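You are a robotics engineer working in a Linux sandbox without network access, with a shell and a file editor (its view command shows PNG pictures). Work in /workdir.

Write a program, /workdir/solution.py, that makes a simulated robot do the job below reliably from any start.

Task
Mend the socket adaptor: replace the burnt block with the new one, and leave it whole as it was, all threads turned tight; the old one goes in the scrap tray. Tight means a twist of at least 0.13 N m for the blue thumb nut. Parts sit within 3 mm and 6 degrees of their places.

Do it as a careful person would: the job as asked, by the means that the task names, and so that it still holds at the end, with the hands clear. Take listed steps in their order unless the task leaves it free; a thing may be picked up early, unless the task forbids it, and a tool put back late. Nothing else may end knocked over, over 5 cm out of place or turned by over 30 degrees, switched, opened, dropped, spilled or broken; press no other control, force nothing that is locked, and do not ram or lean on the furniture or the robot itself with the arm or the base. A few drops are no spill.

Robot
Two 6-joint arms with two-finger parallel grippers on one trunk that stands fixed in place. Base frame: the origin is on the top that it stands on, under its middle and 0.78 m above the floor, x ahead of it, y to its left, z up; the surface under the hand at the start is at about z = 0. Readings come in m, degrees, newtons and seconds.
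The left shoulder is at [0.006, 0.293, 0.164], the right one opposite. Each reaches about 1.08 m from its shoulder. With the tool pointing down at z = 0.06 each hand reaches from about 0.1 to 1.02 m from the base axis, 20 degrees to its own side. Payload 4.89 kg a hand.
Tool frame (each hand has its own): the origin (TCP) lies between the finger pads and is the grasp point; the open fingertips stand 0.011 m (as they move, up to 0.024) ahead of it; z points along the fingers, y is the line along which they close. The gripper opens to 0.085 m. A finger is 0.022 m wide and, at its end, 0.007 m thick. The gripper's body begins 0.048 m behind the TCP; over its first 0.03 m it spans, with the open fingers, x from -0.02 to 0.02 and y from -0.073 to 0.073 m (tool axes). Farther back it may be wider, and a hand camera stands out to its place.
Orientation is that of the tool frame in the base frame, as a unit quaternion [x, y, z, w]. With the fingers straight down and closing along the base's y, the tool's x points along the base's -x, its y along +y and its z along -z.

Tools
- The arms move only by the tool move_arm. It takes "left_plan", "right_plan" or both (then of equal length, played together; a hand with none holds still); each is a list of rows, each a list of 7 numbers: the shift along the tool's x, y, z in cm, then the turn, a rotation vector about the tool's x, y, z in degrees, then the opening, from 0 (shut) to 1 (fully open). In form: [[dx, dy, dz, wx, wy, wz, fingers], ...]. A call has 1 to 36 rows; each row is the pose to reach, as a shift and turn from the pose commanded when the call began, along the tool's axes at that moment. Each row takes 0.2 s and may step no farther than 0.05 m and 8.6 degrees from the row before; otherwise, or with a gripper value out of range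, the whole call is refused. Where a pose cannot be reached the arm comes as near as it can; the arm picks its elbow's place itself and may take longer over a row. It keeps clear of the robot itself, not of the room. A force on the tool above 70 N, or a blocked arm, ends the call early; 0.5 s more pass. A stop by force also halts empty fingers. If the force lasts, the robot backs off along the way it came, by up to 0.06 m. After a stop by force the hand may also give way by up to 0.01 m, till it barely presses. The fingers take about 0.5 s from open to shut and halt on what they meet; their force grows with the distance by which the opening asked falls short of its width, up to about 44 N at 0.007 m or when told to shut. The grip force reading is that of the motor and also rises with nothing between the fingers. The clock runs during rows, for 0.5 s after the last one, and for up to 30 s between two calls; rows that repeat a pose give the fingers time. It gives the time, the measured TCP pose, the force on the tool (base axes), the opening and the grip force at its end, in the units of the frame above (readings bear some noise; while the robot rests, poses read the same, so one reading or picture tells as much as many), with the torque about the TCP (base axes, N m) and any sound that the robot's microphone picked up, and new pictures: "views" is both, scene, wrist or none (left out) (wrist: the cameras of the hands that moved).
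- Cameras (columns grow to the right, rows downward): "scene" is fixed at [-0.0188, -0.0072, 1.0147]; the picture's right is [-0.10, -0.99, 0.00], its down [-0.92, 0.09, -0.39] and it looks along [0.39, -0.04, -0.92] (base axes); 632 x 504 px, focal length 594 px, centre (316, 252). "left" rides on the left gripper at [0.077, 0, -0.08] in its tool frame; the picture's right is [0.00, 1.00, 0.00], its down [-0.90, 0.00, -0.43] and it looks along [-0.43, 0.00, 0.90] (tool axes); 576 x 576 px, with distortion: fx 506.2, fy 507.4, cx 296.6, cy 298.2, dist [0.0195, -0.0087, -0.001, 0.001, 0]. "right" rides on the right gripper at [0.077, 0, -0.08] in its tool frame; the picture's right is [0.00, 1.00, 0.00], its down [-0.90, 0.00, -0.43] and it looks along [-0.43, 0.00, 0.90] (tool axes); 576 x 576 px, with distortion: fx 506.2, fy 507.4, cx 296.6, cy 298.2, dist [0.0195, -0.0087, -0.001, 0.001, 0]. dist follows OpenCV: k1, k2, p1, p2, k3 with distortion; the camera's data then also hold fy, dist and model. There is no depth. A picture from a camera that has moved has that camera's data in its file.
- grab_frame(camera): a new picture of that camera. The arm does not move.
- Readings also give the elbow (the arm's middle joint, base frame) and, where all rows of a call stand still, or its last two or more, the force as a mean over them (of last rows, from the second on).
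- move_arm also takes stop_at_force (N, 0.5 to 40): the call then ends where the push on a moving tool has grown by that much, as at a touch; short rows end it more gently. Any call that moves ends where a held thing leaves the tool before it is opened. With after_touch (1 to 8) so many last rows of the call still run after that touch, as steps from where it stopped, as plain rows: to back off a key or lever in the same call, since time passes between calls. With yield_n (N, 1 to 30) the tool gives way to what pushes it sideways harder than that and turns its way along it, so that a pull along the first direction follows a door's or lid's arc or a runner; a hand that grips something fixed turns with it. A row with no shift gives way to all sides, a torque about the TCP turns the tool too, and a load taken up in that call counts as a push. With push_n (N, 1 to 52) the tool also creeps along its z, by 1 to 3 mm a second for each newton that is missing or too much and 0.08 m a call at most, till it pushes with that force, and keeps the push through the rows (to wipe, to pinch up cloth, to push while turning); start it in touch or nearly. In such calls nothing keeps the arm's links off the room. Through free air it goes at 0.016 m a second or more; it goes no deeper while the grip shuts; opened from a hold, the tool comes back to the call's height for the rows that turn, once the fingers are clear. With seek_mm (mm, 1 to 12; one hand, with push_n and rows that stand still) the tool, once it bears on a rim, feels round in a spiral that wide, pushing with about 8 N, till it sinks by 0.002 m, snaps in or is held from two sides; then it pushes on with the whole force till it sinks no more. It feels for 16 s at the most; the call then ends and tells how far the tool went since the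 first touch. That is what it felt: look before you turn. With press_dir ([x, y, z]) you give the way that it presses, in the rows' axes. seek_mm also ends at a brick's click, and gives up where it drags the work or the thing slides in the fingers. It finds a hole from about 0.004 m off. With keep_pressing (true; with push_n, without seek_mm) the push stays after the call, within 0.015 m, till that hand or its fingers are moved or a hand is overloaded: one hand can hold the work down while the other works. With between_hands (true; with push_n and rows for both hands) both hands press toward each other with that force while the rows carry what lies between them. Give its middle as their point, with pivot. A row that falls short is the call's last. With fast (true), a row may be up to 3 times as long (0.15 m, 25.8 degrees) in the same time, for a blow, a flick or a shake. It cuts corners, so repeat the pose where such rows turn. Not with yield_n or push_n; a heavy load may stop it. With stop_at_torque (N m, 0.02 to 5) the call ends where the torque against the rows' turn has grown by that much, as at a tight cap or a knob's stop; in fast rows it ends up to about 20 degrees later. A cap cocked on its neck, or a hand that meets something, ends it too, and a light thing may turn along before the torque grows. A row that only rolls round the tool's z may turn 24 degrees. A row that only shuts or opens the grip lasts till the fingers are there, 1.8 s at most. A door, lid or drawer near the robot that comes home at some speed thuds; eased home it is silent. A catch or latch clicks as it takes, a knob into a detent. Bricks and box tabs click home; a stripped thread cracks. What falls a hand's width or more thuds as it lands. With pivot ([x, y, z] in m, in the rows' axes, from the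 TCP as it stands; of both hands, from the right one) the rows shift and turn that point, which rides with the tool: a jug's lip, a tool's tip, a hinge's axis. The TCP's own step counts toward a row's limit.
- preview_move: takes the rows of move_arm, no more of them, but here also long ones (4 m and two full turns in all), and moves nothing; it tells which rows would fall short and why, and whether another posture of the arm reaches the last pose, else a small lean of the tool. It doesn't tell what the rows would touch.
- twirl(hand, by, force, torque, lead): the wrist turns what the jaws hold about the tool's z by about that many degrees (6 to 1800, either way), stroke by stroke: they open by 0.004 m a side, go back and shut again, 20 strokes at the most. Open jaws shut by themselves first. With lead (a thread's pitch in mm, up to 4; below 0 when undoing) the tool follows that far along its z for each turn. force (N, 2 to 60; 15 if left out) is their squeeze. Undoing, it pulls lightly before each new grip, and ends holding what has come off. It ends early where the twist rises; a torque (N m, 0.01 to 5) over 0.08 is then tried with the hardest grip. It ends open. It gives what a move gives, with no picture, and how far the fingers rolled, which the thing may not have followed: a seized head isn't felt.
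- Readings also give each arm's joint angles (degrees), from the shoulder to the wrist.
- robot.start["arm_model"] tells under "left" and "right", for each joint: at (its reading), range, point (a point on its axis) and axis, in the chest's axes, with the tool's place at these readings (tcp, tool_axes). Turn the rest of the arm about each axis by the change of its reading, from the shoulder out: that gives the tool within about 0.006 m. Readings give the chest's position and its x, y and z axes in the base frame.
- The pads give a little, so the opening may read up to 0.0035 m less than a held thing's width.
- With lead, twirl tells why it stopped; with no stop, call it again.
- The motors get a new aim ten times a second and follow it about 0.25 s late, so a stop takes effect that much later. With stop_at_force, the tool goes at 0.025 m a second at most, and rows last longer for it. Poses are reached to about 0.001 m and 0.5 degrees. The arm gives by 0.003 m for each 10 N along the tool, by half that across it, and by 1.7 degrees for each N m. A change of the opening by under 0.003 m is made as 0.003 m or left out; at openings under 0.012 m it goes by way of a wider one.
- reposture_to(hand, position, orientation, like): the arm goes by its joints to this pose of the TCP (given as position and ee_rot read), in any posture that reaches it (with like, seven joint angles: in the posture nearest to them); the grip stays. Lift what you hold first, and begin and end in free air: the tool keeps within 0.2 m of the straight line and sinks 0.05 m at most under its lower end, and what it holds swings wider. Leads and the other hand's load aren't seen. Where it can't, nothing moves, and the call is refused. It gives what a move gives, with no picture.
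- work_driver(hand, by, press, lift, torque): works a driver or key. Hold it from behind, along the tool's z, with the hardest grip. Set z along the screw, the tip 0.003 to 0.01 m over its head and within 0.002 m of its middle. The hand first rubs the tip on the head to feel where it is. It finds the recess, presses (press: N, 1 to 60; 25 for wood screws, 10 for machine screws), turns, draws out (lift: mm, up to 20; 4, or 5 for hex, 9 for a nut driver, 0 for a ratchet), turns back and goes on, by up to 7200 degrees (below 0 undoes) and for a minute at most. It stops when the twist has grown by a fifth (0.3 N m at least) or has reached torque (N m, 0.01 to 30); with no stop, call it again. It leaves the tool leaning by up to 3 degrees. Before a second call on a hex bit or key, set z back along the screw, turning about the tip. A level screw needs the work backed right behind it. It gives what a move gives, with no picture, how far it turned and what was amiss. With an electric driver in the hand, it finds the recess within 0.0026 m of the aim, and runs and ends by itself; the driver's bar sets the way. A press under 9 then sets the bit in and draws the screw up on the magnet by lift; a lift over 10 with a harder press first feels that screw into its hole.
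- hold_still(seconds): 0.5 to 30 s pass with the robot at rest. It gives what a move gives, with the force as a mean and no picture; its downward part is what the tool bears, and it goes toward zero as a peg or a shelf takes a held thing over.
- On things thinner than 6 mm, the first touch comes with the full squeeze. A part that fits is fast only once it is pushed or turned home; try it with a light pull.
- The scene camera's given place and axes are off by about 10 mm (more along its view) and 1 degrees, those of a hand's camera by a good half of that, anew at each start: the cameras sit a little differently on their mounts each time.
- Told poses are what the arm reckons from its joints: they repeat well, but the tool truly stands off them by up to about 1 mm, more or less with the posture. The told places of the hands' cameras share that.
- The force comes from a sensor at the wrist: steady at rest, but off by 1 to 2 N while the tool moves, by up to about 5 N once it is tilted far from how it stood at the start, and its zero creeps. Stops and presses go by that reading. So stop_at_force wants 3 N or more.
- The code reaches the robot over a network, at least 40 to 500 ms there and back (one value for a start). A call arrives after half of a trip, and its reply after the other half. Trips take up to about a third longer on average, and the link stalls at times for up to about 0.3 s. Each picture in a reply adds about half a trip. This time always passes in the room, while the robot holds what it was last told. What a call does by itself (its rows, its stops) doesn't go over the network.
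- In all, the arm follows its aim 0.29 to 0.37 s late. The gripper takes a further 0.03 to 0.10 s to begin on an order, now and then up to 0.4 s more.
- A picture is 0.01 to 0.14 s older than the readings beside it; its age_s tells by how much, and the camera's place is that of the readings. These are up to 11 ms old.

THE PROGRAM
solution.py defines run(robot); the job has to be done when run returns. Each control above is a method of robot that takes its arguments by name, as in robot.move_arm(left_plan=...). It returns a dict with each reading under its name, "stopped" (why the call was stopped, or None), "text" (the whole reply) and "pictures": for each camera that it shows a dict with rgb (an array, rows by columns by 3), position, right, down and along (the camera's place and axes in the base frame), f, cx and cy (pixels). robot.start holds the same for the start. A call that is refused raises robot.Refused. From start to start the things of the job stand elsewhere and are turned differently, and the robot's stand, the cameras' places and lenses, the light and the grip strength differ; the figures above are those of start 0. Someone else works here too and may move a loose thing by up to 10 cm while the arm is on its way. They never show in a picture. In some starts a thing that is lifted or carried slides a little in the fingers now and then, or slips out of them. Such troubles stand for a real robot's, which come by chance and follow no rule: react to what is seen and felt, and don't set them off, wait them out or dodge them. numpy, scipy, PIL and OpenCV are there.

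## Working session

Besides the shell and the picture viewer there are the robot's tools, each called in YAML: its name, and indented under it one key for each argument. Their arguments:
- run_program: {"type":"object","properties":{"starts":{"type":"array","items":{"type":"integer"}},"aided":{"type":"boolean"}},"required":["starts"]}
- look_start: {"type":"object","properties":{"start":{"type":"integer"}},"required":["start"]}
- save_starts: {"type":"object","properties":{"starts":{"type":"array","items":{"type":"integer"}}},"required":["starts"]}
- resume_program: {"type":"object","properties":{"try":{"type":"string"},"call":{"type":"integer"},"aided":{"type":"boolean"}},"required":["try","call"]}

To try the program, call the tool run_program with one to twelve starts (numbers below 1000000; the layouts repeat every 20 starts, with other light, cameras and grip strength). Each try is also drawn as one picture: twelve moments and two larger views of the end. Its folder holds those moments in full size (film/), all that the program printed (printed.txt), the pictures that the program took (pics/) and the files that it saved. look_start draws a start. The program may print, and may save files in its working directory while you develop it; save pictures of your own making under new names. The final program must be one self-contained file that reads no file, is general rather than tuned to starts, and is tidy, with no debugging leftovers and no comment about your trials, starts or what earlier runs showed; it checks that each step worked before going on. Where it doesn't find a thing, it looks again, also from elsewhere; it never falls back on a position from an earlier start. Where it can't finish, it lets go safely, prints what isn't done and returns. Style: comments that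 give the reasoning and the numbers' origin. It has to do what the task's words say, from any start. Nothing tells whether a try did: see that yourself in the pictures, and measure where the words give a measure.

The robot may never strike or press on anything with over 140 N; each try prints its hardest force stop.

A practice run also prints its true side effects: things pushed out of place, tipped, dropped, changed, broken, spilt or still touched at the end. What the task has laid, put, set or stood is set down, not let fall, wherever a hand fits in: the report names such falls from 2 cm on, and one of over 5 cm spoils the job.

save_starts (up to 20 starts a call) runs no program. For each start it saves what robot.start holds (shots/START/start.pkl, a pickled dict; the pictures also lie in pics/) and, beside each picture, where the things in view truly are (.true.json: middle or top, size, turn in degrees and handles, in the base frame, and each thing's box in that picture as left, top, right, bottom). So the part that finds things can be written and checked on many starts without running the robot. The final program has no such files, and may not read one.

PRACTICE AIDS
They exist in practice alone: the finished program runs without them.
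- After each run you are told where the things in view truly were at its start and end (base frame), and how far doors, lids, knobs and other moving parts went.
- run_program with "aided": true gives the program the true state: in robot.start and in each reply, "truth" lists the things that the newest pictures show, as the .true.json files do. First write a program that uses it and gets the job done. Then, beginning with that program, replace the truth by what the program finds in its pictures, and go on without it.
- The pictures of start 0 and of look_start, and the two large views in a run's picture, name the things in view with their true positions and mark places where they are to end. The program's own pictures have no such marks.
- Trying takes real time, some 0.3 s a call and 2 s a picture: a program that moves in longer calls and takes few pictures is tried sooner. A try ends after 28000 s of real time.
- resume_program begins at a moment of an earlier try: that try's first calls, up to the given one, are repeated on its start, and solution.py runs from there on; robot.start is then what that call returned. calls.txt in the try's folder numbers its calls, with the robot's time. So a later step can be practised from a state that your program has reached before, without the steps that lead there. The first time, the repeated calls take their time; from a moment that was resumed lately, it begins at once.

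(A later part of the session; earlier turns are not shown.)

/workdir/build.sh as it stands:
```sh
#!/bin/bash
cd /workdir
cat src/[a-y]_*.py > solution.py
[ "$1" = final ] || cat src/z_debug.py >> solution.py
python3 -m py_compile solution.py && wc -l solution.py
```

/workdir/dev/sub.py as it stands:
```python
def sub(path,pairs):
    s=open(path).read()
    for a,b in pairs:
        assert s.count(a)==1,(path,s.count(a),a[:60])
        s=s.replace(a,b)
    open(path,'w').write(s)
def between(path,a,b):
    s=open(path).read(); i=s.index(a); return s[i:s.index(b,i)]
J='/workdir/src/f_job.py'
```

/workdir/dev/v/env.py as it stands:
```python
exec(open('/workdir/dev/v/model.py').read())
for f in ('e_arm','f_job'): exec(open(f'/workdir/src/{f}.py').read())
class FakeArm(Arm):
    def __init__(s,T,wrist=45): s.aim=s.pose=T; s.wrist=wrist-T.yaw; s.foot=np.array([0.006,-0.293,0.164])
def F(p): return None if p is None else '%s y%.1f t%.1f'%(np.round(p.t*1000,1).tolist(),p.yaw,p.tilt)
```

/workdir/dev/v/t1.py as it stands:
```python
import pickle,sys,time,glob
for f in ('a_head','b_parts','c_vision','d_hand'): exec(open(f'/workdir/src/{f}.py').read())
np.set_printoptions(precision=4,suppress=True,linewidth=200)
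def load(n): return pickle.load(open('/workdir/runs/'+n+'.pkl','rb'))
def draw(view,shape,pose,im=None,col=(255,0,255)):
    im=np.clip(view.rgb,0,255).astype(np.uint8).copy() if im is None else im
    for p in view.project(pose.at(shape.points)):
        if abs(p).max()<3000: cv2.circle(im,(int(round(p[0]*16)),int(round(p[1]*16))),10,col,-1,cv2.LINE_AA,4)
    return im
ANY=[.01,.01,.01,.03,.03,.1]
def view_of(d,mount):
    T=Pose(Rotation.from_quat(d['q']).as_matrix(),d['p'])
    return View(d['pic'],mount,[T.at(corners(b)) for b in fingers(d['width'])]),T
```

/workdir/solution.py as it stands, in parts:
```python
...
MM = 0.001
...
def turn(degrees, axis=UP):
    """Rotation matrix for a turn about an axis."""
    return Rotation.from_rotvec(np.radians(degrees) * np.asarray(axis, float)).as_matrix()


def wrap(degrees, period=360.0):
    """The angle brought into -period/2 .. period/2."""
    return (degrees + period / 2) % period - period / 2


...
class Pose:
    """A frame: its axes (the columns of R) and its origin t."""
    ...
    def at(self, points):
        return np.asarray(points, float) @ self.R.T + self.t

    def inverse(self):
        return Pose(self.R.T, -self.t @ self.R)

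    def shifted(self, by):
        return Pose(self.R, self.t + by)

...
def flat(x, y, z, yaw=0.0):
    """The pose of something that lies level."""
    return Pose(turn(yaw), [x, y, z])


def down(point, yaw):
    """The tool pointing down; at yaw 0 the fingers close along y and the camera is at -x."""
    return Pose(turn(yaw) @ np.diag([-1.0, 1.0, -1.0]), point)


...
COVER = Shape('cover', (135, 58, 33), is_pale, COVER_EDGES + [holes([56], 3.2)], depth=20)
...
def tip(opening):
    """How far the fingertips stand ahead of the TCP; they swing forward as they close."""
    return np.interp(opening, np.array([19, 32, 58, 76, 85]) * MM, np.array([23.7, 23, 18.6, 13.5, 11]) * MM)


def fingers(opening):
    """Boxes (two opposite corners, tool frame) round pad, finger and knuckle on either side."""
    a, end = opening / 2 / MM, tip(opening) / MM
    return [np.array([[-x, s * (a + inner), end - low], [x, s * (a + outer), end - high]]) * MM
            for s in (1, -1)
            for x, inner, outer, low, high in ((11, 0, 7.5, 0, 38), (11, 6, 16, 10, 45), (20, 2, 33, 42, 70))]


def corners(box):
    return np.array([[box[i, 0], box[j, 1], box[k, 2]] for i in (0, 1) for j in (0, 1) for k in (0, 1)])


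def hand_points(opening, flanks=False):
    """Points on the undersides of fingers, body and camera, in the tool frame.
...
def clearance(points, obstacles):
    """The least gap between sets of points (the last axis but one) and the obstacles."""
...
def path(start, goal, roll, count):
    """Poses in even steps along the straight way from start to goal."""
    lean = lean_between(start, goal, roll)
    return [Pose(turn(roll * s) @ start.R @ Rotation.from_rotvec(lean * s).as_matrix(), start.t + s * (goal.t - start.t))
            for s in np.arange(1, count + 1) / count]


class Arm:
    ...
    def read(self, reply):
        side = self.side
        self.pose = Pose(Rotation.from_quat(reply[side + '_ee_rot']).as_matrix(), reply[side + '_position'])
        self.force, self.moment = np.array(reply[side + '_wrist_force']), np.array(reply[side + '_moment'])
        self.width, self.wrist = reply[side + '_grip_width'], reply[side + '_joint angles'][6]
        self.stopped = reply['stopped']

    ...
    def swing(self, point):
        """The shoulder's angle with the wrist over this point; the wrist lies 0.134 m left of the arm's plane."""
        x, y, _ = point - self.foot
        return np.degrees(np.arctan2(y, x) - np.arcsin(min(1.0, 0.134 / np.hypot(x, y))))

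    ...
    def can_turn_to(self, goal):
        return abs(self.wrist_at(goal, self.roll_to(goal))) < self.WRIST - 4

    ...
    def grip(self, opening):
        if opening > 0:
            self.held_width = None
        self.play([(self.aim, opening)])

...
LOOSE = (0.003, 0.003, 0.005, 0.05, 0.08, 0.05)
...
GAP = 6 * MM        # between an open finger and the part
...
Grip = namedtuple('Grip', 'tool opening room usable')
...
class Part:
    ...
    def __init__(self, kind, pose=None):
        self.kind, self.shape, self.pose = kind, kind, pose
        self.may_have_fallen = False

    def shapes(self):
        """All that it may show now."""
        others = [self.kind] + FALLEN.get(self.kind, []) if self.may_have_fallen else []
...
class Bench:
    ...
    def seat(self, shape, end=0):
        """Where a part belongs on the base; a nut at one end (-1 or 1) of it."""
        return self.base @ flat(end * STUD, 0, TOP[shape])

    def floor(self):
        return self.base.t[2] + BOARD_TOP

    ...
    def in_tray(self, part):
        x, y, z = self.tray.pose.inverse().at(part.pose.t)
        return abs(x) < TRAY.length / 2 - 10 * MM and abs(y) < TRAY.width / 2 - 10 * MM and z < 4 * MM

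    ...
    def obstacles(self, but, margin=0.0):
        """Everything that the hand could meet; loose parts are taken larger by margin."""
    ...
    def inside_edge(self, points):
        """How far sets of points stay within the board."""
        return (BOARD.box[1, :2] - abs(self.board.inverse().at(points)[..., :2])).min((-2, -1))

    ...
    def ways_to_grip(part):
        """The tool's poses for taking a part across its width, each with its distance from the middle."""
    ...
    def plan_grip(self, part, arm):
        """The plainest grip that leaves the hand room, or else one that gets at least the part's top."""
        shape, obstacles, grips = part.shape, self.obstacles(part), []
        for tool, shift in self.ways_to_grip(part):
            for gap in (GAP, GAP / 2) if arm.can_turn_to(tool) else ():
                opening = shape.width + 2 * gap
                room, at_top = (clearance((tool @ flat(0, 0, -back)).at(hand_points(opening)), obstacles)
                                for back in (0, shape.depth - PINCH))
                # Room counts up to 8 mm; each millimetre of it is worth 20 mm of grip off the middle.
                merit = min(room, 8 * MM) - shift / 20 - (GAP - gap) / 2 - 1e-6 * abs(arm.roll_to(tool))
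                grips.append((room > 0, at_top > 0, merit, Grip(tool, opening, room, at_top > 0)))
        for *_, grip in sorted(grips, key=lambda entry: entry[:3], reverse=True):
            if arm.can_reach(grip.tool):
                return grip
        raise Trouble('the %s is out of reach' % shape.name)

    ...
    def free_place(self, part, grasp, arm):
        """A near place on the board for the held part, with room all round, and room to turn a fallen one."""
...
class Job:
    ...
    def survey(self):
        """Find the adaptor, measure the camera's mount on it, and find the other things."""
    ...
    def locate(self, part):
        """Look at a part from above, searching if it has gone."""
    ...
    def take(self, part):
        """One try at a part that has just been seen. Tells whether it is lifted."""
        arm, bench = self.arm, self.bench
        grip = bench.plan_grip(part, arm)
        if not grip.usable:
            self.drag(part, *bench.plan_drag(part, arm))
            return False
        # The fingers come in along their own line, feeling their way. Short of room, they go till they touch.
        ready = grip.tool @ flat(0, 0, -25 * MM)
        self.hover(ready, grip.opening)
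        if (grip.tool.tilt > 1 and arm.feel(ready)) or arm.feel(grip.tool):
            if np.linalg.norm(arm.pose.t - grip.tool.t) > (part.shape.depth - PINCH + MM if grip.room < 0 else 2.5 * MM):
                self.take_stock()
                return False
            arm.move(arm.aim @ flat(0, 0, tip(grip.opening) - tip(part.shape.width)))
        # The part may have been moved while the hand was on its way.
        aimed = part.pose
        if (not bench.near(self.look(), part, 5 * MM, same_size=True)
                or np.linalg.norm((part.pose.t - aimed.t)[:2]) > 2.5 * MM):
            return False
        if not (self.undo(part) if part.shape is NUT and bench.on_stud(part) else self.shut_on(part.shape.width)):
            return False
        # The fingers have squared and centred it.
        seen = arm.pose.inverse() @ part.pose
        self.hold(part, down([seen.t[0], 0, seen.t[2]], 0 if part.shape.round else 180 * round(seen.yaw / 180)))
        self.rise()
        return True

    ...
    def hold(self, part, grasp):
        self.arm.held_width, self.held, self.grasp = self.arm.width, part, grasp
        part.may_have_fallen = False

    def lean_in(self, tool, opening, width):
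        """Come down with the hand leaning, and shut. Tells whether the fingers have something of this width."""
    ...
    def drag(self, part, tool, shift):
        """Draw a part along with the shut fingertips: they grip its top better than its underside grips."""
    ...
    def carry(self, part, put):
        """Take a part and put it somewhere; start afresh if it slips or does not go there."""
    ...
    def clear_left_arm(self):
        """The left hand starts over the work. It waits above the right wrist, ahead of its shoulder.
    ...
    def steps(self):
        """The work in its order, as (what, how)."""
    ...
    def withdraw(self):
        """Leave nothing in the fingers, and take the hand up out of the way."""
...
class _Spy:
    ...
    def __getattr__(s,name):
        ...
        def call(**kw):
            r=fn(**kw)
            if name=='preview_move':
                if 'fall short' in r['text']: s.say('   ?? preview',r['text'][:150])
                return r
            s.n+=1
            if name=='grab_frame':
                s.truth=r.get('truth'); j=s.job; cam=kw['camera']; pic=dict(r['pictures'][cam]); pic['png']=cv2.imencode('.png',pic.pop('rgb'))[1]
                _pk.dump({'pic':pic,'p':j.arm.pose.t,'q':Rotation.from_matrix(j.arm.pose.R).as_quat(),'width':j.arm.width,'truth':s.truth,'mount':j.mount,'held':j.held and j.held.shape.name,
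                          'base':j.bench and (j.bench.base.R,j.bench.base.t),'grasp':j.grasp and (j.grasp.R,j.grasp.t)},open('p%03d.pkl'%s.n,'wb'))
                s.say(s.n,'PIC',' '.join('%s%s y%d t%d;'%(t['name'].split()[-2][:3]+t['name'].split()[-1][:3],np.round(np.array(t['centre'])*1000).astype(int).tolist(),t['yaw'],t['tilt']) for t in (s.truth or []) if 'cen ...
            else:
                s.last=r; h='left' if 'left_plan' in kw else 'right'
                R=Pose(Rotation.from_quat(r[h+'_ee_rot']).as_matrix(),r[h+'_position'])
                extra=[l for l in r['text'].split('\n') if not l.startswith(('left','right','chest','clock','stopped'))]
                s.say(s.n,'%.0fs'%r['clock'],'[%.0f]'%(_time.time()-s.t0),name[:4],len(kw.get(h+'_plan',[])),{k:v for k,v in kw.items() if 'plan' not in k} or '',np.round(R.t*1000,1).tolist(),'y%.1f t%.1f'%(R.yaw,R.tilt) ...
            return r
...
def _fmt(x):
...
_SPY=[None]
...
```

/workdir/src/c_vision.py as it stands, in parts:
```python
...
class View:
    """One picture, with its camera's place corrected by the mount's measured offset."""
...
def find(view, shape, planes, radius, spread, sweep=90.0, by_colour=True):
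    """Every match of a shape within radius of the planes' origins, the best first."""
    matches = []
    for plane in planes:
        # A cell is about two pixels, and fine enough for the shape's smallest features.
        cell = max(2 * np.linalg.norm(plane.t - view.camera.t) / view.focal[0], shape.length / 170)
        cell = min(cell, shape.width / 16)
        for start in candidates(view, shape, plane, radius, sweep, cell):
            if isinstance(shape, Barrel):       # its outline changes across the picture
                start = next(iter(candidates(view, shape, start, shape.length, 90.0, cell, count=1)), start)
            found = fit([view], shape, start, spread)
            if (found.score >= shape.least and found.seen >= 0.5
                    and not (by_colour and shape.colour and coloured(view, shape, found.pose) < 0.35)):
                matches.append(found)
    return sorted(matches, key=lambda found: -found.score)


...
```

```bash
cd /workdir && show(){ n=$(grep -n "^$2 " runs/$1/log.txt | cut -d: -f1); sed -n "$((n-$3)),$((n+$4))p" runs/$1/log.txt | grep -v 'find\|PIC' | cut -c1-170; echo; }; show 025_start141 191 5 50; show 025_start143 191 5 45; show 025_start157 205 5 45;  n=$(grep -n 'Slipped' runs/025_start142/log.txt | head -1 | cut -d: -f1); sed -n "$((n-3)),$((n+20))p" runs/025_start142/log.txt | grep -v 'PIC' | cut -c1-170
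```

```text
   >> plan_grip <COVER [466.1, 39.6, 41.6] y90.1 t0.0> -> Grip [466.1, 39.6, 40.2] y-89.9 t0.0 op70 room13.4  
187 354s [604] move 2  [465.8, 39.4, 149.2] y-89.9 t0.1 w70.0 F [-1.3, -0.1, -0.1] Mz -0.01 j7 125.8  
188 359s [611] move 22 {'stop_at_force': 4.0} [466.9, 39.7, 57.8] y-89.9 t0.1 w70.0 F [-0.7, -0.7, 1.3] Mz -0.02 j7 125.7 STOP row 20 touch 
189 362s [615] move 14  [465.2, 38.8, 359.9] y-89.9 t0.1 w70.0 F [-1.8, -0.4, 0.4] Mz -0.02 j7 125.8  
190 366s [619] move 13  [244.6, -20.3, 359.8] y-0.2 t0.2 w85.1 F [-0.3, -0.6, 0.3] Mz -0.01 j7 47.7  
   >> near <COVER [466.1, 39.6, 41.6] y90.1 t0.0> -> False  
   >> anywhere <COVER [428.9, 100.7, 42.9] y90.9 t0.0> -> True  
   >> near <BURNT [420.8, -136.7, 34.8] y89.6 t0.0> -> True  
   >> near <TRAY [418.6, -144.9, 36.8] y90.7 t0.0> -> True  
   >> near <NUT [216.5, -110.1, 20.8] y-179.8 t0.0> -> True  
   >> near <NUT [216.3, 39.8, 20.8] y0.2 t0.0> -> True  
   >> take_stock  -> None  
   >> take_stock  -> None  
   >> take <COVER [428.9, 100.7, 42.9] y90.9 t0.0> -> False  
   >> plan_grip <COVER [428.9, 100.7, 42.9] y90.9 t0.0> -> Grip [428.2, 141.2, 41.5] y-89.1 t0.0 op70 room10.4  
192 370s [624] move 13  [428.3, 141.8, 148.3] y-89.0 t0.1 w70.0 F [-0.9, -0.3, 0.0] Mz -0.01 j7 134.3  
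   >> near <COVER [429.4, 101.0, 41.9] y91.0 t0.0> -> True  
   >> locate <COVER [429.4, 101.0, 41.9] y91.0 t0.0> -> None  
   >> plan_grip <COVER [429.4, 101.0, 41.9] y91.0 t0.0> -> Grip [428.7, 141.4, 40.5] y-89.0 t0.0 op70 room10.7  
194 371s [626] move 2  [428.2, 141.6, 148.4] y-89.0 t0.1 w70.0 F [-1.1, -0.3, -0.1] Mz -0.01 j7 134.2  
195 376s [631] move 22 {'stop_at_force': 4.0} [428.8, 141.3, 40.7] y-89.0 t0.1 w70.0 F [-0.4, -0.2, 0.2] Mz 0.0 j7 134.2  
   >> near <COVER [429.4, 101.0, 41.9] y91.0 t0.0> -> False  
   >> take <COVER [429.4, 101.0, 41.9] y91.0 t0.0> -> False  
   >> plan_grip <COVER [429.4, 101.0, 41.9] y91.0 t0.0> -> Grip [428.7, 141.4, 40.5] y-89.0 t0.0 op70 room10.7  
197 378s [635] move 6  [428.8, 141.4, 148.6] y-89.0 t0.1 w70.0 F [-1.1, -0.6, -1.0] Mz -0.01 j7 134.2  
198 379s [636] move 2  [428.7, 141.4, 148.3] y-89.0 t0.1 w70.0 F [-0.9, -0.2, -0.7] Mz -0.01 j7 134.2  
   >> near <COVER [429.2, 101.0, 41.9] y90.9 t0.0> -> True  
   >> locate <COVER [429.2, 101.0, 41.9] y90.9 t0.0> -> None  
   >> plan_grip <COVER [429.2, 101.0, 41.9] y90.9 t0.0> -> Grip [428.5, 141.5, 40.5] y-89.1 t0.0 op70 room10.8  
200 381s [639] move 2  [428.7, 141.4, 148.4] y-89.0 t0.1 w70.0 F [-0.9, -0.5, -0.9] Mz -0.01 j7 134.2  
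201 386s [645] move 22 {'stop_at_force': 4.0} [428.2, 141.4, 40.6] y-89.0 t0.1 w70.0 F [-0.8, -0.4, 0.1] Mz 0.02 j7 134.2  
   >> near <COVER [429.2, 101.0, 41.9] y90.9 t0.0> -> False  
   >> take <COVER [429.2, 101.0, 41.9] y90.9 t0.0> -> False  
   >> plan_grip <COVER [429.2, 101.0, 41.9] y90.9 t0.0> -> Grip [428.5, 141.5, 40.5] y-89.1 t0.0 op70 room10.8  
203 388s [649] move 6  [428.2, 141.5, 149.1] y-89.0 t0.1 w70.0 F [-0.9, -0.1, -0.7] Mz -0.02 j7 134.2  
204 389s [651] move 2  [428.2, 141.4, 148.9] y-89.0 t0.1 w70.0 F [-1.1, 0.0, -0.8] Mz -0.02 j7 134.2  
   >> near <COVER [429.6, 101.1, 42.0] y91.0 t0.0> -> True  
   >> locate <COVER [429.6, 101.1, 42.0] y91.0 t0.0> -> None  
   >> plan_grip <COVER [429.6, 101.1, 42.0] y91.0 t0.0> -> Grip [428.9, 141.6, 40.6] y-89.0 t0.0 op70 room10.8  

   >> plan_grip <COVER [465.6, 49.5, 42.3] y90.3 t0.0> -> Grip [465.6, 49.5, 40.9] y90.3 t0.0 op70 room14.3  
187 422s [736] move 2  [465.0, 49.4, 149.2] y90.0 t0.2 w70.1 F [0.1, 0.1, 0.3] Mz 0.02 j7 -53.3  
188 427s [747] move 22 {'stop_at_force': 4.0} [465.1, 49.7, 58.0] y90.0 t0.3 w70.1 F [0.4, 1.0, 1.4] Mz 0.02 j7 -53.4 STOP row 21 touch 
189 431s [757] move 14  [464.0, 49.9, 360.0] y90.0 t0.2 w70.1 F [0.5, 0.8, 0.1] Mz 0.0 j7 -53.2  
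190 435s [763] move 13  [244.8, -22.5, 359.5] y0.1 t0.3 w85.1 F [0.3, 1.0, -0.2] Mz 0.01 j7 47.3  
   >> near <COVER [465.6, 49.5, 42.3] y90.3 t0.0> -> False  
   >> anywhere <COVER [450.2, -4.7, 42.7] y89.4 t0.0> -> True  
   >> near <BURNT [421.6, -143.6, 35.1] y90.4 t0.0> -> True  
   >> near <TRAY [420.2, -145.5, 37.2] y90.1 t0.0> -> True  
   >> near <NUT [216.6, -112.7, 21.2] y-179.5 t0.0> -> True  
   >> near <NUT [215.5, 38.0, 21.2] y0.2 t0.0> -> True  
   >> take_stock  -> None  
   >> take_stock  -> None  
   >> take <COVER [450.2, -4.7, 42.7] y89.4 t0.0> -> False  
   >> plan_grip <COVER [450.2, -4.7, 42.7] y89.4 t0.0> -> Grip [450.2, -4.7, 41.3] y89.4 t0.0 op70 room11.9  
192 440s [772] move 13  [450.3, -4.4, 149.1] y89.8 t0.3 w70.1 F [0.0, 1.0, 1.2] Mz 0.02 j7 -56.6  
   >> near <COVER [450.6, -4.5, 42.2] y89.4 t0.0> -> True  
   >> locate <COVER [450.6, -4.5, 42.2] y89.4 t0.0> -> None  
   >> plan_grip <COVER [450.6, -4.5, 42.2] y89.4 t0.0> -> Grip [450.6, -4.5, 40.8] y89.4 t0.0 op70 room11.4  
194 442s [776] move 2  [450.2, -4.5, 149.1] y89.7 t0.3 w70.1 F [-0.2, 1.0, 1.1] Mz 0.02 j7 -56.5  
195 448s [784] move 22 {'stop_at_force': 4.0} [451.1, -4.3, 40.8] y89.7 t0.3 w70.1 F [0.6, 0.5, 0.8] Mz 0.02 j7 -56.5  
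   >> near <COVER [450.6, -4.7, 42.1] y89.4 t0.0> -> True  
197 450s [794] move 1  [451.2, -4.7, 41.0] y89.7 t0.2 w57.9 F [-0.1, 0.7, 1.0] Mz 0.02 j7 -56.5  
   >> hold <COVER [450.6, -4.7, 42.1] y89.4 t0.0> -> None grasp [0.0, 0.0, -1.1] y-0.0 t0.0 
198 452s [803] move 6  [450.8, -4.9, 156.8] y89.7 t0.2 w57.9 F [0.7, 0.8, -0.6] Mz -0.01 j7 -56.5  
   >> take <COVER [450.6, -4.7, 42.1] y89.4 t0.0> -> True  
   >> pick <COVER [450.6, -4.7, 42.1] y89.4 t0.0> -> None  
199 454s [810] move 5  [335.2, 39.5, 156.7] y90.6 t0.4 w57.9 F [0.7, 1.1, -0.4] Mz 0.02 j7 -45.9  
   >> check_grasp  -> True grasp [-0.4, 0.1, -1.5] y0.1 t0.4 
201 456s [817] move 2  [335.3, 39.2, 149.1] y90.6 t0.4 w57.9 F [0.1, 1.4, 0.1] Mz 0.02 j7 -45.9  
202 460s [831] move 12 {'stop_at_force': 5.0} [335.5, 38.8, 95.3] y90.6 t0.4 w57.9 F [-0.1, 0.5, 1.5] Mz 0.03 j7 -46.0 STOP row 12 touch 
203 461s [836] move 1  [335.4, 38.7, 95.2] y90.6 t0.3 w70.4 F [0.1, 0.6, 0.8] Mz 0.02 j7 -46.0  
204 463s [839] move 5  [335.1, 38.6, 183.5] y90.6 t0.3 w70.4 F [-0.1, 1.4, -0.3] Mz 0.01 j7 -46.0  
205 467s [845] move 13  [354.6, 40.0, 183.4] y0.7 t0.2 w85.1 F [-0.2, 1.1, 0.5] Mz 0.01 j7 42.4  
   >> near <COVER [335.4, 38.6, 96.3] y90.6 t0.0> -> True  
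   >> is_seated <COVER [335.4, 38.6, 96.2] y90.6 t0.0> -> True  

   >> range_nut <NUT [215.9, -11.3, 21.1] y-179.7 t0.0> -> True [215.9, -11.3, 21.1] y-179.7 t0.0 
   >> locate <NUT [215.9, -11.3, 21.1] y-179.7 t0.0> -> None  
   >> plan_grip <NUT [215.9, -11.3, 21.1] y-179.7 t0.0> -> Grip [215.9, -11.3, 35.0] y90.3 t0.0 op31 room40.1  
203 418s [755] move 2  [216.3, -11.4, 149.5] y90.5 t0.1 w30.8 F [-0.6, 0.2, -0.2] Mz 0.01 j7 -39.1  
204 424s [766] move 23 {'stop_at_force': 4.0} [216.4, -11.5, 34.9] y90.5 t0.1 w30.5 F [-0.8, 0.5, 0.0] Mz 0.0 j7 -39.1  
   >> near <NUT [215.9, -11.3, 21.1] y-179.7 t0.0> -> False  
   >> take <NUT [215.9, -11.3, 21.1] y-179.7 t0.0> -> False  
   >> plan_grip <NUT [215.9, -11.3, 21.1] y-179.7 t0.0> -> Grip [215.9, -11.3, 35.0] y90.3 t0.0 op31 room40.1  
206 426s [771] move 6  [216.1, -11.9, 148.6] y90.5 t0.1 w30.8 F [-0.6, 0.1, 0.1] Mz -0.03 j7 -39.1  
207 428s [773] move 2  [216.1, -11.9, 148.4] y90.5 t0.1 w30.8 F [-0.6, 0.3, 0.0] Mz -0.03 j7 -39.1  
   >> near <NUT [215.9, -11.3, 21.1] y-179.7 t0.0> -> False  
   >> anywhere <NUT [256.4, -65.2, 21.1] y180.0 t0.0> -> True  
   >> plan_grip <NUT [256.4, -65.2, 21.1] y180.0 t0.0> -> Grip [256.4, -65.2, 35.0] y45.0 t0.0 op31 room12.0  
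209 431s [779] move 7  [256.8, -64.7, 148.7] y45.0 t0.3 w30.8 F [-0.5, -0.1, -0.4] Mz 0.0 j7 -3.1  
   >> near <NUT [256.3, -65.5, 21.1] y180.0 t0.0> -> True  
211 433s [783] move 4  [256.7, -64.5, 148.5] y-45.0 t0.3 w30.8 F [-0.4, 0.0, 0.4] Mz -0.01 j7 86.8  
   >> near <NUT [256.3, -65.5, 21.1] y180.0 t0.0> -> True  
   >> range_nut <NUT [256.3, -65.5, 21.1] y180.0 t0.0> -> True [256.3, -65.5, 21.1] y180.0 t0.0 
   >> locate <NUT [256.3, -65.5, 21.1] y180.0 t0.0> -> None  
   >> plan_grip <NUT [256.3, -65.5, 21.1] y180.0 t0.0> -> Grip [256.3, -65.5, 35.0] y-15.0 t0.0 op31 room11.7  
213 435s [789] move 5  [256.5, -65.2, 148.6] y-15.1 t0.3 w30.8 F [-0.2, -0.4, -0.1] Mz -0.01 j7 56.5  
214 441s [798] move 23 {'stop_at_force': 4.0} [256.4, -65.4, 35.1] y-15.1 t0.3 w30.5 F [-0.9, -0.3, 0.0] Mz 0.01 j7 56.6  
   >> near <NUT [256.0, -65.2, 21.1] y180.0 t0.0> -> True  
216 442s [803] move 1  [256.4, -65.4, 35.2] y-15.1 t0.3 w18.8 F [-1.3, 0.0, 0.3] Mz 0.01 j7 56.6  
   >> hold <NUT [256.0, -65.2, 21.1] y180.0 t0.0> -> None grasp [0.4, 0.0, 14.1] y-0.0 t0.0 
217 444s [809] move 6  [256.3, -66.0, 151.3] y-15.1 t0.3 w18.8 F [-0.7, 0.1, -0.2] Mz -0.01 j7 56.5  
   >> take <NUT [256.0, -65.2, 21.1] y180.0 t0.0> -> True  
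   >> pick <NUT [256.0, -65.2, 21.1] y180.0 t0.0> -> None  
218 446s [813] move 2  [256.4, -65.9, 159.0] y-15.1 t0.3 w18.8 F [-0.5, 0.1, -0.3] Mz 0.0 j7 56.5  
219 451s [828] move 24  [335.5, 83.4, 159.5] y167.6 t0.3 w17.9 F [-0.7, -0.3, -0.3] Mz -0.01 j7 -119.9  
   >> check_grasp  -> True grasp [0.4, 0.4, 12.1] y-0.0 t0.0 
   >> stud  -> [0.3352, 0.0833, 0.1071]  
221 453s [834] move 2  [335.3, 83.2, 139.5] y167.5 t0.3 w17.9 F [-0.1, 0.0, -0.4] Mz 0.02 j7 -119.8  
222 455s [842] move 4 {'stop_at_force': 4.0} [334.9, 84.0, 126.4] y167.5 t0.3 w17.9 F [-0.8, -0.8, 0.3] Mz 0.0 j7 -119.6 STOP row 4 touch 
223 457s [856] move 7 {'push_n': 3.0} [334.6, 83.9, 126.1] y27.4 t0.2 w17.9 F [-1.4, -0.6, 3.1] Mz 0.03 j7 20.4  

175 399s [688] move 1  [256.0, 151.0, 34.4] y-0.5 t0.3 w31.9 F [0.1, -0.2, 0.6] Mz 0.02 j7 58.5  
   >> hold <PLATE [256.4, 150.5, 17.8] y179.7 t0.0> -> None grasp [-0.5, 0.0, 16.6] y180.0 t0.0 
176 401s [694] move 6  [256.8, 150.9, 150.7] y-0.5 t0.3 w0.0 F [0.1, -0.5, 0.0] Mz 0.01 j7 58.5 STOP row 6 held thing left the tool 
   !! take Slipped()
   !! pick Slipped()
   >> plan_grip <PLATE [257.2, 150.9, 17.5] y179.5 t0.0> -> Grip [257.2, 150.9, 33.7] y-0.5 t0.0 op44 room17.1  
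177 403s [697] move 2  [256.7, 150.8, 149.0] y-0.3 t0.2 w44.7 F [0.4, -0.2, 0.0] Mz 0.01 j7 58.6  
   >> find PLATE -> [[256.9, 151.5, 18.3] y179.4 t0.4 s1.00 v1.00]  
   >> near <PLATE [257.0, 151.5, 18.0] y179.4 t0.0> -> True  
   >> locate <PLATE [257.0, 151.5, 18.0] y179.4 t0.0> -> None  
   >> plan_grip <PLATE [257.0, 151.5, 18.0] y179.4 t0.0> -> Grip [257.0, 151.5, 34.2] y-0.6 t0.0 op44 room17.4  
179 405s [702] move 2  [257.0, 151.8, 149.1] y-0.3 t0.2 w44.7 F [0.1, -0.4, 0.1] Mz 0.02 j7 58.6  
180 411s [711] move 23 {'stop_at_force': 4.0} [257.1, 151.5, 34.8] y-0.3 t0.2 w44.7 F [0.1, 0.1, 0.0] Mz 0.03 j7 58.6  
   >> find PLATE -> [[257.0, 151.2, 17.6] y179.4 t0.1 s1.00 v0.94]  
   >> near <PLATE [257.0, 151.2, 17.6] y179.4 t0.0> -> True  
182 413s [716] move 1  [257.1, 151.4, 34.8] y-0.3 t0.2 w31.9 F [0.1, 0.2, 0.0] Mz 0.02 j7 58.6  
   >> hold <PLATE [257.0, 151.2, 17.6] y179.4 t0.0> -> None grasp [0.1, 0.0, 17.2] y-180.0 t0.0 
183 415s [722] move 6  [257.0, 151.3, 151.3] y-0.3 t0.2 w31.9 F [0.5, -0.3, -0.5] Mz -0.01 j7 58.6  
   >> take <PLATE [257.0, 151.2, 17.6] y179.4 t0.0> -> True  
   >> pick <PLATE [257.0, 151.2, 17.6] y179.4 t0.0> -> None  
184 419s [733] move 13  [335.0, 40.9, 150.0] y-90.1 t0.1 w31.9 F [-0.3, 0.0, -0.3] Mz 0.01 j7 134.8  
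```

```bash
cd /workdir && cat dev/v/model.py | head; python3 - <<'E'
exec(open('/workdir/dev/sub.py').read())
sub('src/c_vision.py',[
('''    matches = []
    for plane in planes:
        # A cell''','''    # Close to where it is expected, a shape is known by one end of it.
    matches, in_view = [], 0.5 if radius > 15 * MM else 0.25
    for plane in planes:
        # A cell'''),
('found.seen >= 0.5','found.seen >= in_view'),
])
sub(J,[
('''        self.may_have_fallen = False

    def shapes''','''        self.may_have_fallen = False
        self.misses = []        # the tool's poses at which it was not got

    def shapes'''),
('''        for tool, shift in self.ways_to_grip(part):
            for gap in''','''        for tool, shift in self.ways_to_grip(part):
            misses = sum(np.linalg.norm(tool.t - miss.t) < 5 * MM and abs(wrap(tool.yaw - miss.yaw)) < 40
                         for miss in part.misses)
            for gap in'''),
('''                grips.append((room > 0, at_top > 0, merit, Grip(tool, opening, room, at_top > 0)))
        for *_, grip in sorted(grips, key=lambda entry: entry[:3], reverse=True):''',
'''                grips.append((at_top > 0, -misses, room > 0, merit, Grip(tool, opening, room, at_top > 0)))
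        for *_, grip in sorted(grips, key=lambda entry: entry[:-1], reverse=True):'''),
('''"""The plainest grip that leaves the hand room, or else one that gets at least the part's top."""''',
 '''"""The plainest grip not yet tried that leaves the hand room, or else gets at least the part's top."""'''),
('''        # The fingers come in along their own line''','''        part.misses.append(grip.tool)
        # The fingers come in along their own line'''),
('''        part.may_have_fallen = False

    def lean_in''','''        part.may_have_fallen, part.misses = False, []

    def lean_in'''),
])
E
cat > dev/v/t148.py <<'E'
import sys,pickle
sys.path.insert(0,'/workdir')
from solution import *
for run,ns in (('025_start148',(203,209,215)),('025_start141',(196,202))):
  for n in ns:
    d=pickle.load(open(f'/workdir/runs/{run}/p{n:03d}.pkl','rb'))
    pic=dict(d['pic']); pic['rgb']=cv2.imdecode(pic['png'],1)
    tool=Pose(Rotation.from_quat(d['q']).as_matrix(),d['p'])
    v=View(pic,d['mount'],[tool.at(corners(b)) for b in fingers(d['width'])])
    t=[t for t in d['truth'] if 'cover' in t['name']][0]
    p=flat(t['centre'][0],t['centre'][1],0.0425,t['yaw'])
    print(run,n,t['centre'],[(np.round(m.pose.t*1000,1).tolist(),round(m.pose.yaw,1),round(m.pose.tilt,1),round(m.score,2),round(m.seen,2)) for m in find(v,COVER,[p],5*MM,LOOSE,10,False)])
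E
./build.sh final && python3 dev/v/t148.py
```

```text
exec(open('/workdir/dev/v/t2.py').read())
def outward(rows,kind):
    t=rows[:,3:]; n=np.cross(t,UP)
    if kind=='outline': n*=np.sign((n*rows[:,:3]).sum(1))[:,None]
    return n
def refine(shape,groups,items,iters=2):
    """groups: list of (name, rows, kind); items: (view, pose)"""
    par=np.zeros((len(groups),2))
    for it in range(iters):
        rows=[r.copy() for _,r,_ in groups]
1523 solution.py
025_start148 203 [0.425, 0.057, 0.026] [([424.5, 57.4, 42.6], np.float64(-87.7), np.float64(0.1), np.float64(0.91), np.float64(0.41))]
025_start148 209 [0.425, 0.057, 0.026] [([424.3, 57.4, 42.5], np.float64(-87.7), np.float64(0.1), np.float64(0.89), np.float64(0.41))]
025_start148 215 [0.425, 0.057, 0.026] [([424.4, 57.5, 42.3], np.float64(-87.7), np.float64(0.1), np.float64(0.88), np.float64(0.41))]
025_start141 196 [0.429, 0.101, 0.026] [([429.5, 101.1, 41.9], np.float64(-89.1), np.float64(0.2), np.float64(0.92), np.float64(0.49))]
025_start141 202 [0.429, 0.101, 0.026] [([429.5, 101.1, 42.0], np.float64(-89.0), np.float64(0.1), np.float64(0.93), np.float64(0.48))]
```

```bash
cd /workdir && cat dev/v/place.py; cat dev/v/t2.py | head -20
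```

```text
exec(open('/workdir/dev/v/env.py').read())
import time
class FA(Arm):
    def __init__(s,T): s.aim=s.pose=T; s.foot=np.array([0.06,-0.42,0.164]); s.wrist=s.swing(T.t)-T.yaw
    def can_reach(s,*g): return s.can_turn_to(g[0])
for (bx,by) in ((0.335,0.04),(0.285,-0.01),(0.335,0.14)):
    b=Bench(flat(bx,by,0.063,90),np.array([0.06,0.28,0.164])); fl=b.floor()
    b.board=flat(bx+0.01,by-0.06,fl,90); b.new.pose=flat(bx-0.02,by-0.185,fl+.022,90); b.tray.pose=flat(bx+.085,by-0.185,fl+.028,90)
    def park(p,shape=None,at=None):
        if shape: p.shape=shape
        arm=FA(down(np.r_[p.pose.t[:2],.15],p.pose.yaw-90)); g=down([0,0,tip(p.shape.width)-p.shape.depth],0); t0=time.time()
        try: pl=b.free_place(p,g,arm)
        except Trouble as e: print('  none',time.time()-t0); return None
        q=p.shape.turned and b.plan_turn(p,pl,arm)
        print('  ',p.shape.name,p.shape.height,F(Pose(pl.R,pl.t-[bx,by,0])),q and (round(q.start.tilt),round(q.start.yaw)),'%.1fs'%(time.time()-t0))
        return pl
    for p in b.nuts+[b.cover,b.plate]: p.pose=park(p)
    for p,shapes in ((b.nuts[0],(NUT_SIDE,NUT_BACK)),(b.new,(NEW_SIDE,)),(b.cover,(COVER_BACK,COVER_END,COVER_SIDE))):
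        for sh in shapes: park(p,sh)
        p.shape=p.kind
    print()
exec(open('/workdir/dev/v/t1.py').read())
def ld(n,run='013_start22'):
    d=load(run+'/p%03d'%n); d['pic']['rgb']=cv2.imdecode(d['pic']['png'],1); return d
def zoom(view,rgb,shapes,centre,half=(150,100),k=3):
    c=view.project(np.array(centre)).astype(int); x0,y0=max(0,c[0]-half[0]),max(0,c[1]-half[1])
    im=cv2.resize(rgb[y0:y0+2*half[1],x0:x0+2*half[0]],None,fx=k,fy=k,interpolation=cv2.INTER_CUBIC)
    for sh,pose in shapes:
        for p in view.project(pose.at(sh.points)):
            p=(p-[x0,y0]+0.5)*k-0.5
            if abs(p).max()<5000: cv2.circle(im,(int(round(p[0]*16)),int(round(p[1]*16))),14,(255,0,255),-1,cv2.LINE_AA,4)
    return im
def save(name,ims):
    w=max(i.shape[1] for i in ims); ims=[np.pad(i,((0,0),(0,w-i.shape[1]),(0,0))) for i in ims]
    cv2.imwrite('/workdir/dev/'+name+'.png',np.vstack(ims)[...,::-1])
M22=np.array([1.9,-2.8,-5.5,5.8,6.6,7.4])/1000
```

```bash
cd /workdir && cat > dev/v/mc.py <<'E'
import sys,time,collections
sys.path.insert(0,'/workdir')
from solution import *
def F(p): return None if p is None else '%s y%.0f'%(np.round(p.t[:2]*1000).tolist(),p.yaw)
class FA(Arm):
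    def __init__(s,T): s.aim=s.pose=T; s.foot=np.array([0.06,-0.42,0.164]); s.wrist=s.swing(T.t)-T.yaw
    def can_reach(s,*g): return s.can_turn_to(g[0])
rng=np.random.default_rng(0)
GAPMIN=float(sys.argv[1])*MM
for (bx,by) in ((0.335,0.04),(0.285,-0.01)):
    b=Bench(flat(bx,by,0.063,90),np.array([0.06,0.28,0.164])); fl=b.floor()
    b.board=flat(bx+0.01,by-0.06,fl,90); b.new.pose=flat(bx-0.02,by-0.185,fl+.022,90); b.tray.pose=flat(bx+.085,by-0.185,fl+.028,90)
    def park(p):
        arm=FA(down(np.r_[p.pose.t[:2],.15],p.pose.yaw)); g=down([0,0,tip(p.shape.width)-p.shape.depth],0)
        return b.free_place(p,g,arm)
    for p in b.nuts+[b.cover,b.plate]: p.pose=park(p); print(p.shape.name,F(p.pose))
    b.burnt.pose=b.tray.pose@flat(0,0,-0.002)
    for p in (b.new,b.plate,b.cover,b.nuts[0],b.nuts[1]):
        home=p.pose; cnt=collections.Counter(); ex={}
        while sum(cnt.values())<60:
            p.pose=home.shifted(turn(rng.uniform(0,360))@[rng.uniform(.04,.1),0,0])@flat(0,0,0,rng.uniform(-5,5))
            und=p.pose.at(p.shape.underside)
            if clearance(und,b.obstacles(p))<GAPMIN or b.in_tray(p): continue
            edge=b.inside_edge(und)
            g=b.plan_grip(p,FA(down(np.r_[home.t[:2],.15],home.yaw)))
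            sh=abs((p.pose.inverse()@g.tool).t[0])/p.shape.length
            k=('drag' if not g.usable else 'shallow' if g.room<0 else 'ok %.2f'%sh)+(' narrow' if g.opening<p.shape.width+2*GAP-MM else '')+(' offboard' if edge<0 else '')
            cnt[k]+=1; ex[k]=F(p.pose)
        print('  ',p.shape.name,[(k,v,ex[k]) if k[:2]!='ok' else (k,v) for k,v in sorted(cnt.items())])
        p.pose=home
        if p in (b.new,b.plate,b.cover): p.pose=b.seat(p.shape)
E
time python3 dev/v/mc.py 5
```

```text
thumb nut [215.0, -20.0] y-0
thumb nut [215.0, 70.0] y-0
cover [465.0, 40.0] y90
guard plate [215.0, -130.0] y90
   new block [('drag', 2, '[353.0, -101.0] y92'), ('ok 0.00', 20), ('ok 0.00 narrow', 1), ('ok 0.00 offboard', 25), ('ok 0.15 offboard', 1), ('ok 0.30 narrow', 1), ('ok 0.30 offboard', 6), ('shallow', 2, '[356.0, -180.0] y86'), ('shallow offboard', 2, '[351.0, -199.0] y95')]
   guard plate [('ok 0.00', 14), ('ok 0.00 offboard', 41), ('ok 0.15', 3), ('ok 0.30', 2)]
   cover [('drag narrow', 9, '[414.0, 25.0] y92'), ('ok 0.00', 15), ('ok 0.00 narrow', 6), ('ok 0.00 offboard', 10), ('ok 0.15 narrow', 1), ('ok 0.15 narrow offboard', 1), ('ok 0.15 offboard', 1), ('ok 0.30', 5), ('ok 0.30 narrow', 2), ('ok 0.30 narrow offboard', 2), ('ok 0.30 offboard', 2), ('shallow offboard', 6, '[487.0, 7.0] y92')]
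   thumb nut [('ok 0.00', 29), ('ok 0.00 offboard', 29), ('shallow', 2, '[274.0, 13.0] y-2')]
   thumb nut [('ok 0.00', 26), ('ok 0.00 offboard', 32), ('shallow', 2, '[274.0, 50.0] y-1')]
thumb nut [165.0, -70.0] y-0
thumb nut [165.0, 20.0] y-0
cover [415.0, -10.0] y90
guard plate [165.0, -180.0] y90
   new block [('drag', 4, '[304.0, -208.0] y91'), ('drag offboard', 2, '[304.0, -248.0] y91'), ('ok 0.00', 18), ('ok 0.00 narrow', 6), ('ok 0.00 offboard', 13), ('ok 0.15', 5), ('ok 0.15 narrow', 1), ('ok 0.15 narrow offboard', 1), ('ok 0.15 offboard', 2), ('ok 0.30 narrow', 3), ('ok 0.30 offboard', 1), ('shallow', 4, '[300.0, -142.0] y90')]
   guard plate [('ok 0.00', 23), ('ok 0.00 offboard', 36), ('ok 0.15', 1)]
   cover [('drag', 1, '[366.0, 32.0] y89'), ('drag narrow', 12, '[369.0, -10.0] y86'), ('ok 0.00', 15), ('ok 0.00 narrow', 7), ('ok 0.00 narrow offboard', 2), ('ok 0.00 offboard', 3), ('ok 0.15 narrow', 1), ('ok 0.15 narrow offboard', 1), ('ok 0.15 offboard', 1), ('ok 0.30', 5), ('ok 0.30 narrow', 2), ('ok 0.30 narrow offboard', 4), ('ok 0.30 offboard', 1), ('shallow offboard', 5, '[439.0, 32.0] y91')]
   thumb nut [('ok 0.00', 27), ('ok 0.00 offboard', 31), ('shallow', 2, '[224.0, -16.0] y3')]
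   thumb nut [('ok 0.00', 31), ('ok 0.00 offboard', 29)]
real	0m39.655s
user	0m38.305s
sys	0m0.738s
```

```bash
cd /workdir && cat > dev/exp_moved.py <<'E'

# ---- staged awkward places (development only) ----
import random as _rnd
def _truth(key):
    return ' '.join('%s y%d t%d;'%(np.round(np.array(t['centre'])*1000).astype(int).tolist(),t['yaw'],t['tilt']) for t in _SPY[0].truth or [] if key in t['name'] and 'centre' in t)
class _FA(Arm):
    def __init__(s,a): s.__dict__.update(a.__dict__)
    def can_reach(s,*g): return s.can_turn_to(g[0])
_plan_grip0=Bench.plan_grip
def _kind(b,p,arm):
    say=_SPY[0].say; _SPY[0].say=lambda *a:None
    g=b.plan_grip(p,_FA(arm)); _SPY[0].say=say
    sh=abs((p.pose.inverse()@g.tool).t[0])/p.shape.length
    return ('drag' if not g.usable else 'shallow' if g.room<0 else 'off' if sh>0.2 else 'narrow' if g.opening<p.shape.width+2*GAP-MM else 'plain')
def _stage(job,p,want):
    b,arm=job.bench,job.arm; job.locate(p); home=p.pose; obs=b.obstacles(p); target=None
    for _ in range(4000):
        sh=turn(_rnd.uniform(0,360))@[_rnd.uniform(.03,.1),0,0]; und=home.at(p.shape.underside)
        c=min(clearance(und+sh*k/6,obs) for k in range(1,7))
        if c<3*MM or b.inside_edge(und+sh)<0 or clearance(und+sh,obs)>25*MM: continue
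        p.pose=home.shifted(sh); k=_kind(b,p,arm); p.pose=home
        if k in want: target=home.shifted(sh); break
    if target is None: print('no',want,'for',p.shape.name); return False
    for _ in range(3):
        sh=(target.t-p.pose.t)*[1,1,0]
        if np.linalg.norm(sh)<2.5*MM: break
        tools=[p.pose@down([s*p.shape.length,0,tip(0)],y) for s in (0,.35,-.35)[:1 if p.shape.round else 3] for y in range(0,360,90)]
        tool=max(filter(arm.can_reach,tools),key=lambda w:min(clearance(w.at(hand_points(0))+sh,obs),clearance(w.at(hand_points(0)),obs),3*MM))
        job.drag(p,tool,sh); job.locate(p)
    print('staged',p.shape.name,k,'is',_kind(b,p,arm),_fmt(p.pose),'gap %.1f'%(1000*clearance(p.pose.at(p.shape.underside),obs)),'call',_SPY[0].n)
    p.pose=home; return True
_drag=Job.drag
def _exp(robot):
    _rnd.seed()
    job=Job(robot); job.clear_left_arm(); job.survey(); b=job.bench; steps=job.steps()
    def case(p,want,then=None):
        try:
            staged=_stage(job,p,want); n=_SPY[0].n
            if staged or then: (then or (lambda: job.carry(p,job.park)))(); print('   done in',_SPY[0].n-n,'calls')
        except (Trouble,Slipped) as e:
            print('TROUBLE',repr(e),'call',_SPY[0].n); job.withdraw()
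    for k in range(6): steps[k][1]()
    for p,step in ((b.new,6),(b.plate,7),(b.cover,8),(b.nuts[0],9)):
        wants=[('drag',),('shallow',),('off','narrow')]; _rnd.shuffle(wants)
        for w in wants[:-1]: case(p,w)
        case(p,wants[-1],steps[step][1])
    job.withdraw()
_run=_exp
E
./build.sh && cat dev/exp_moved.py >> solution.py
```

```text
1593 solution.py
```

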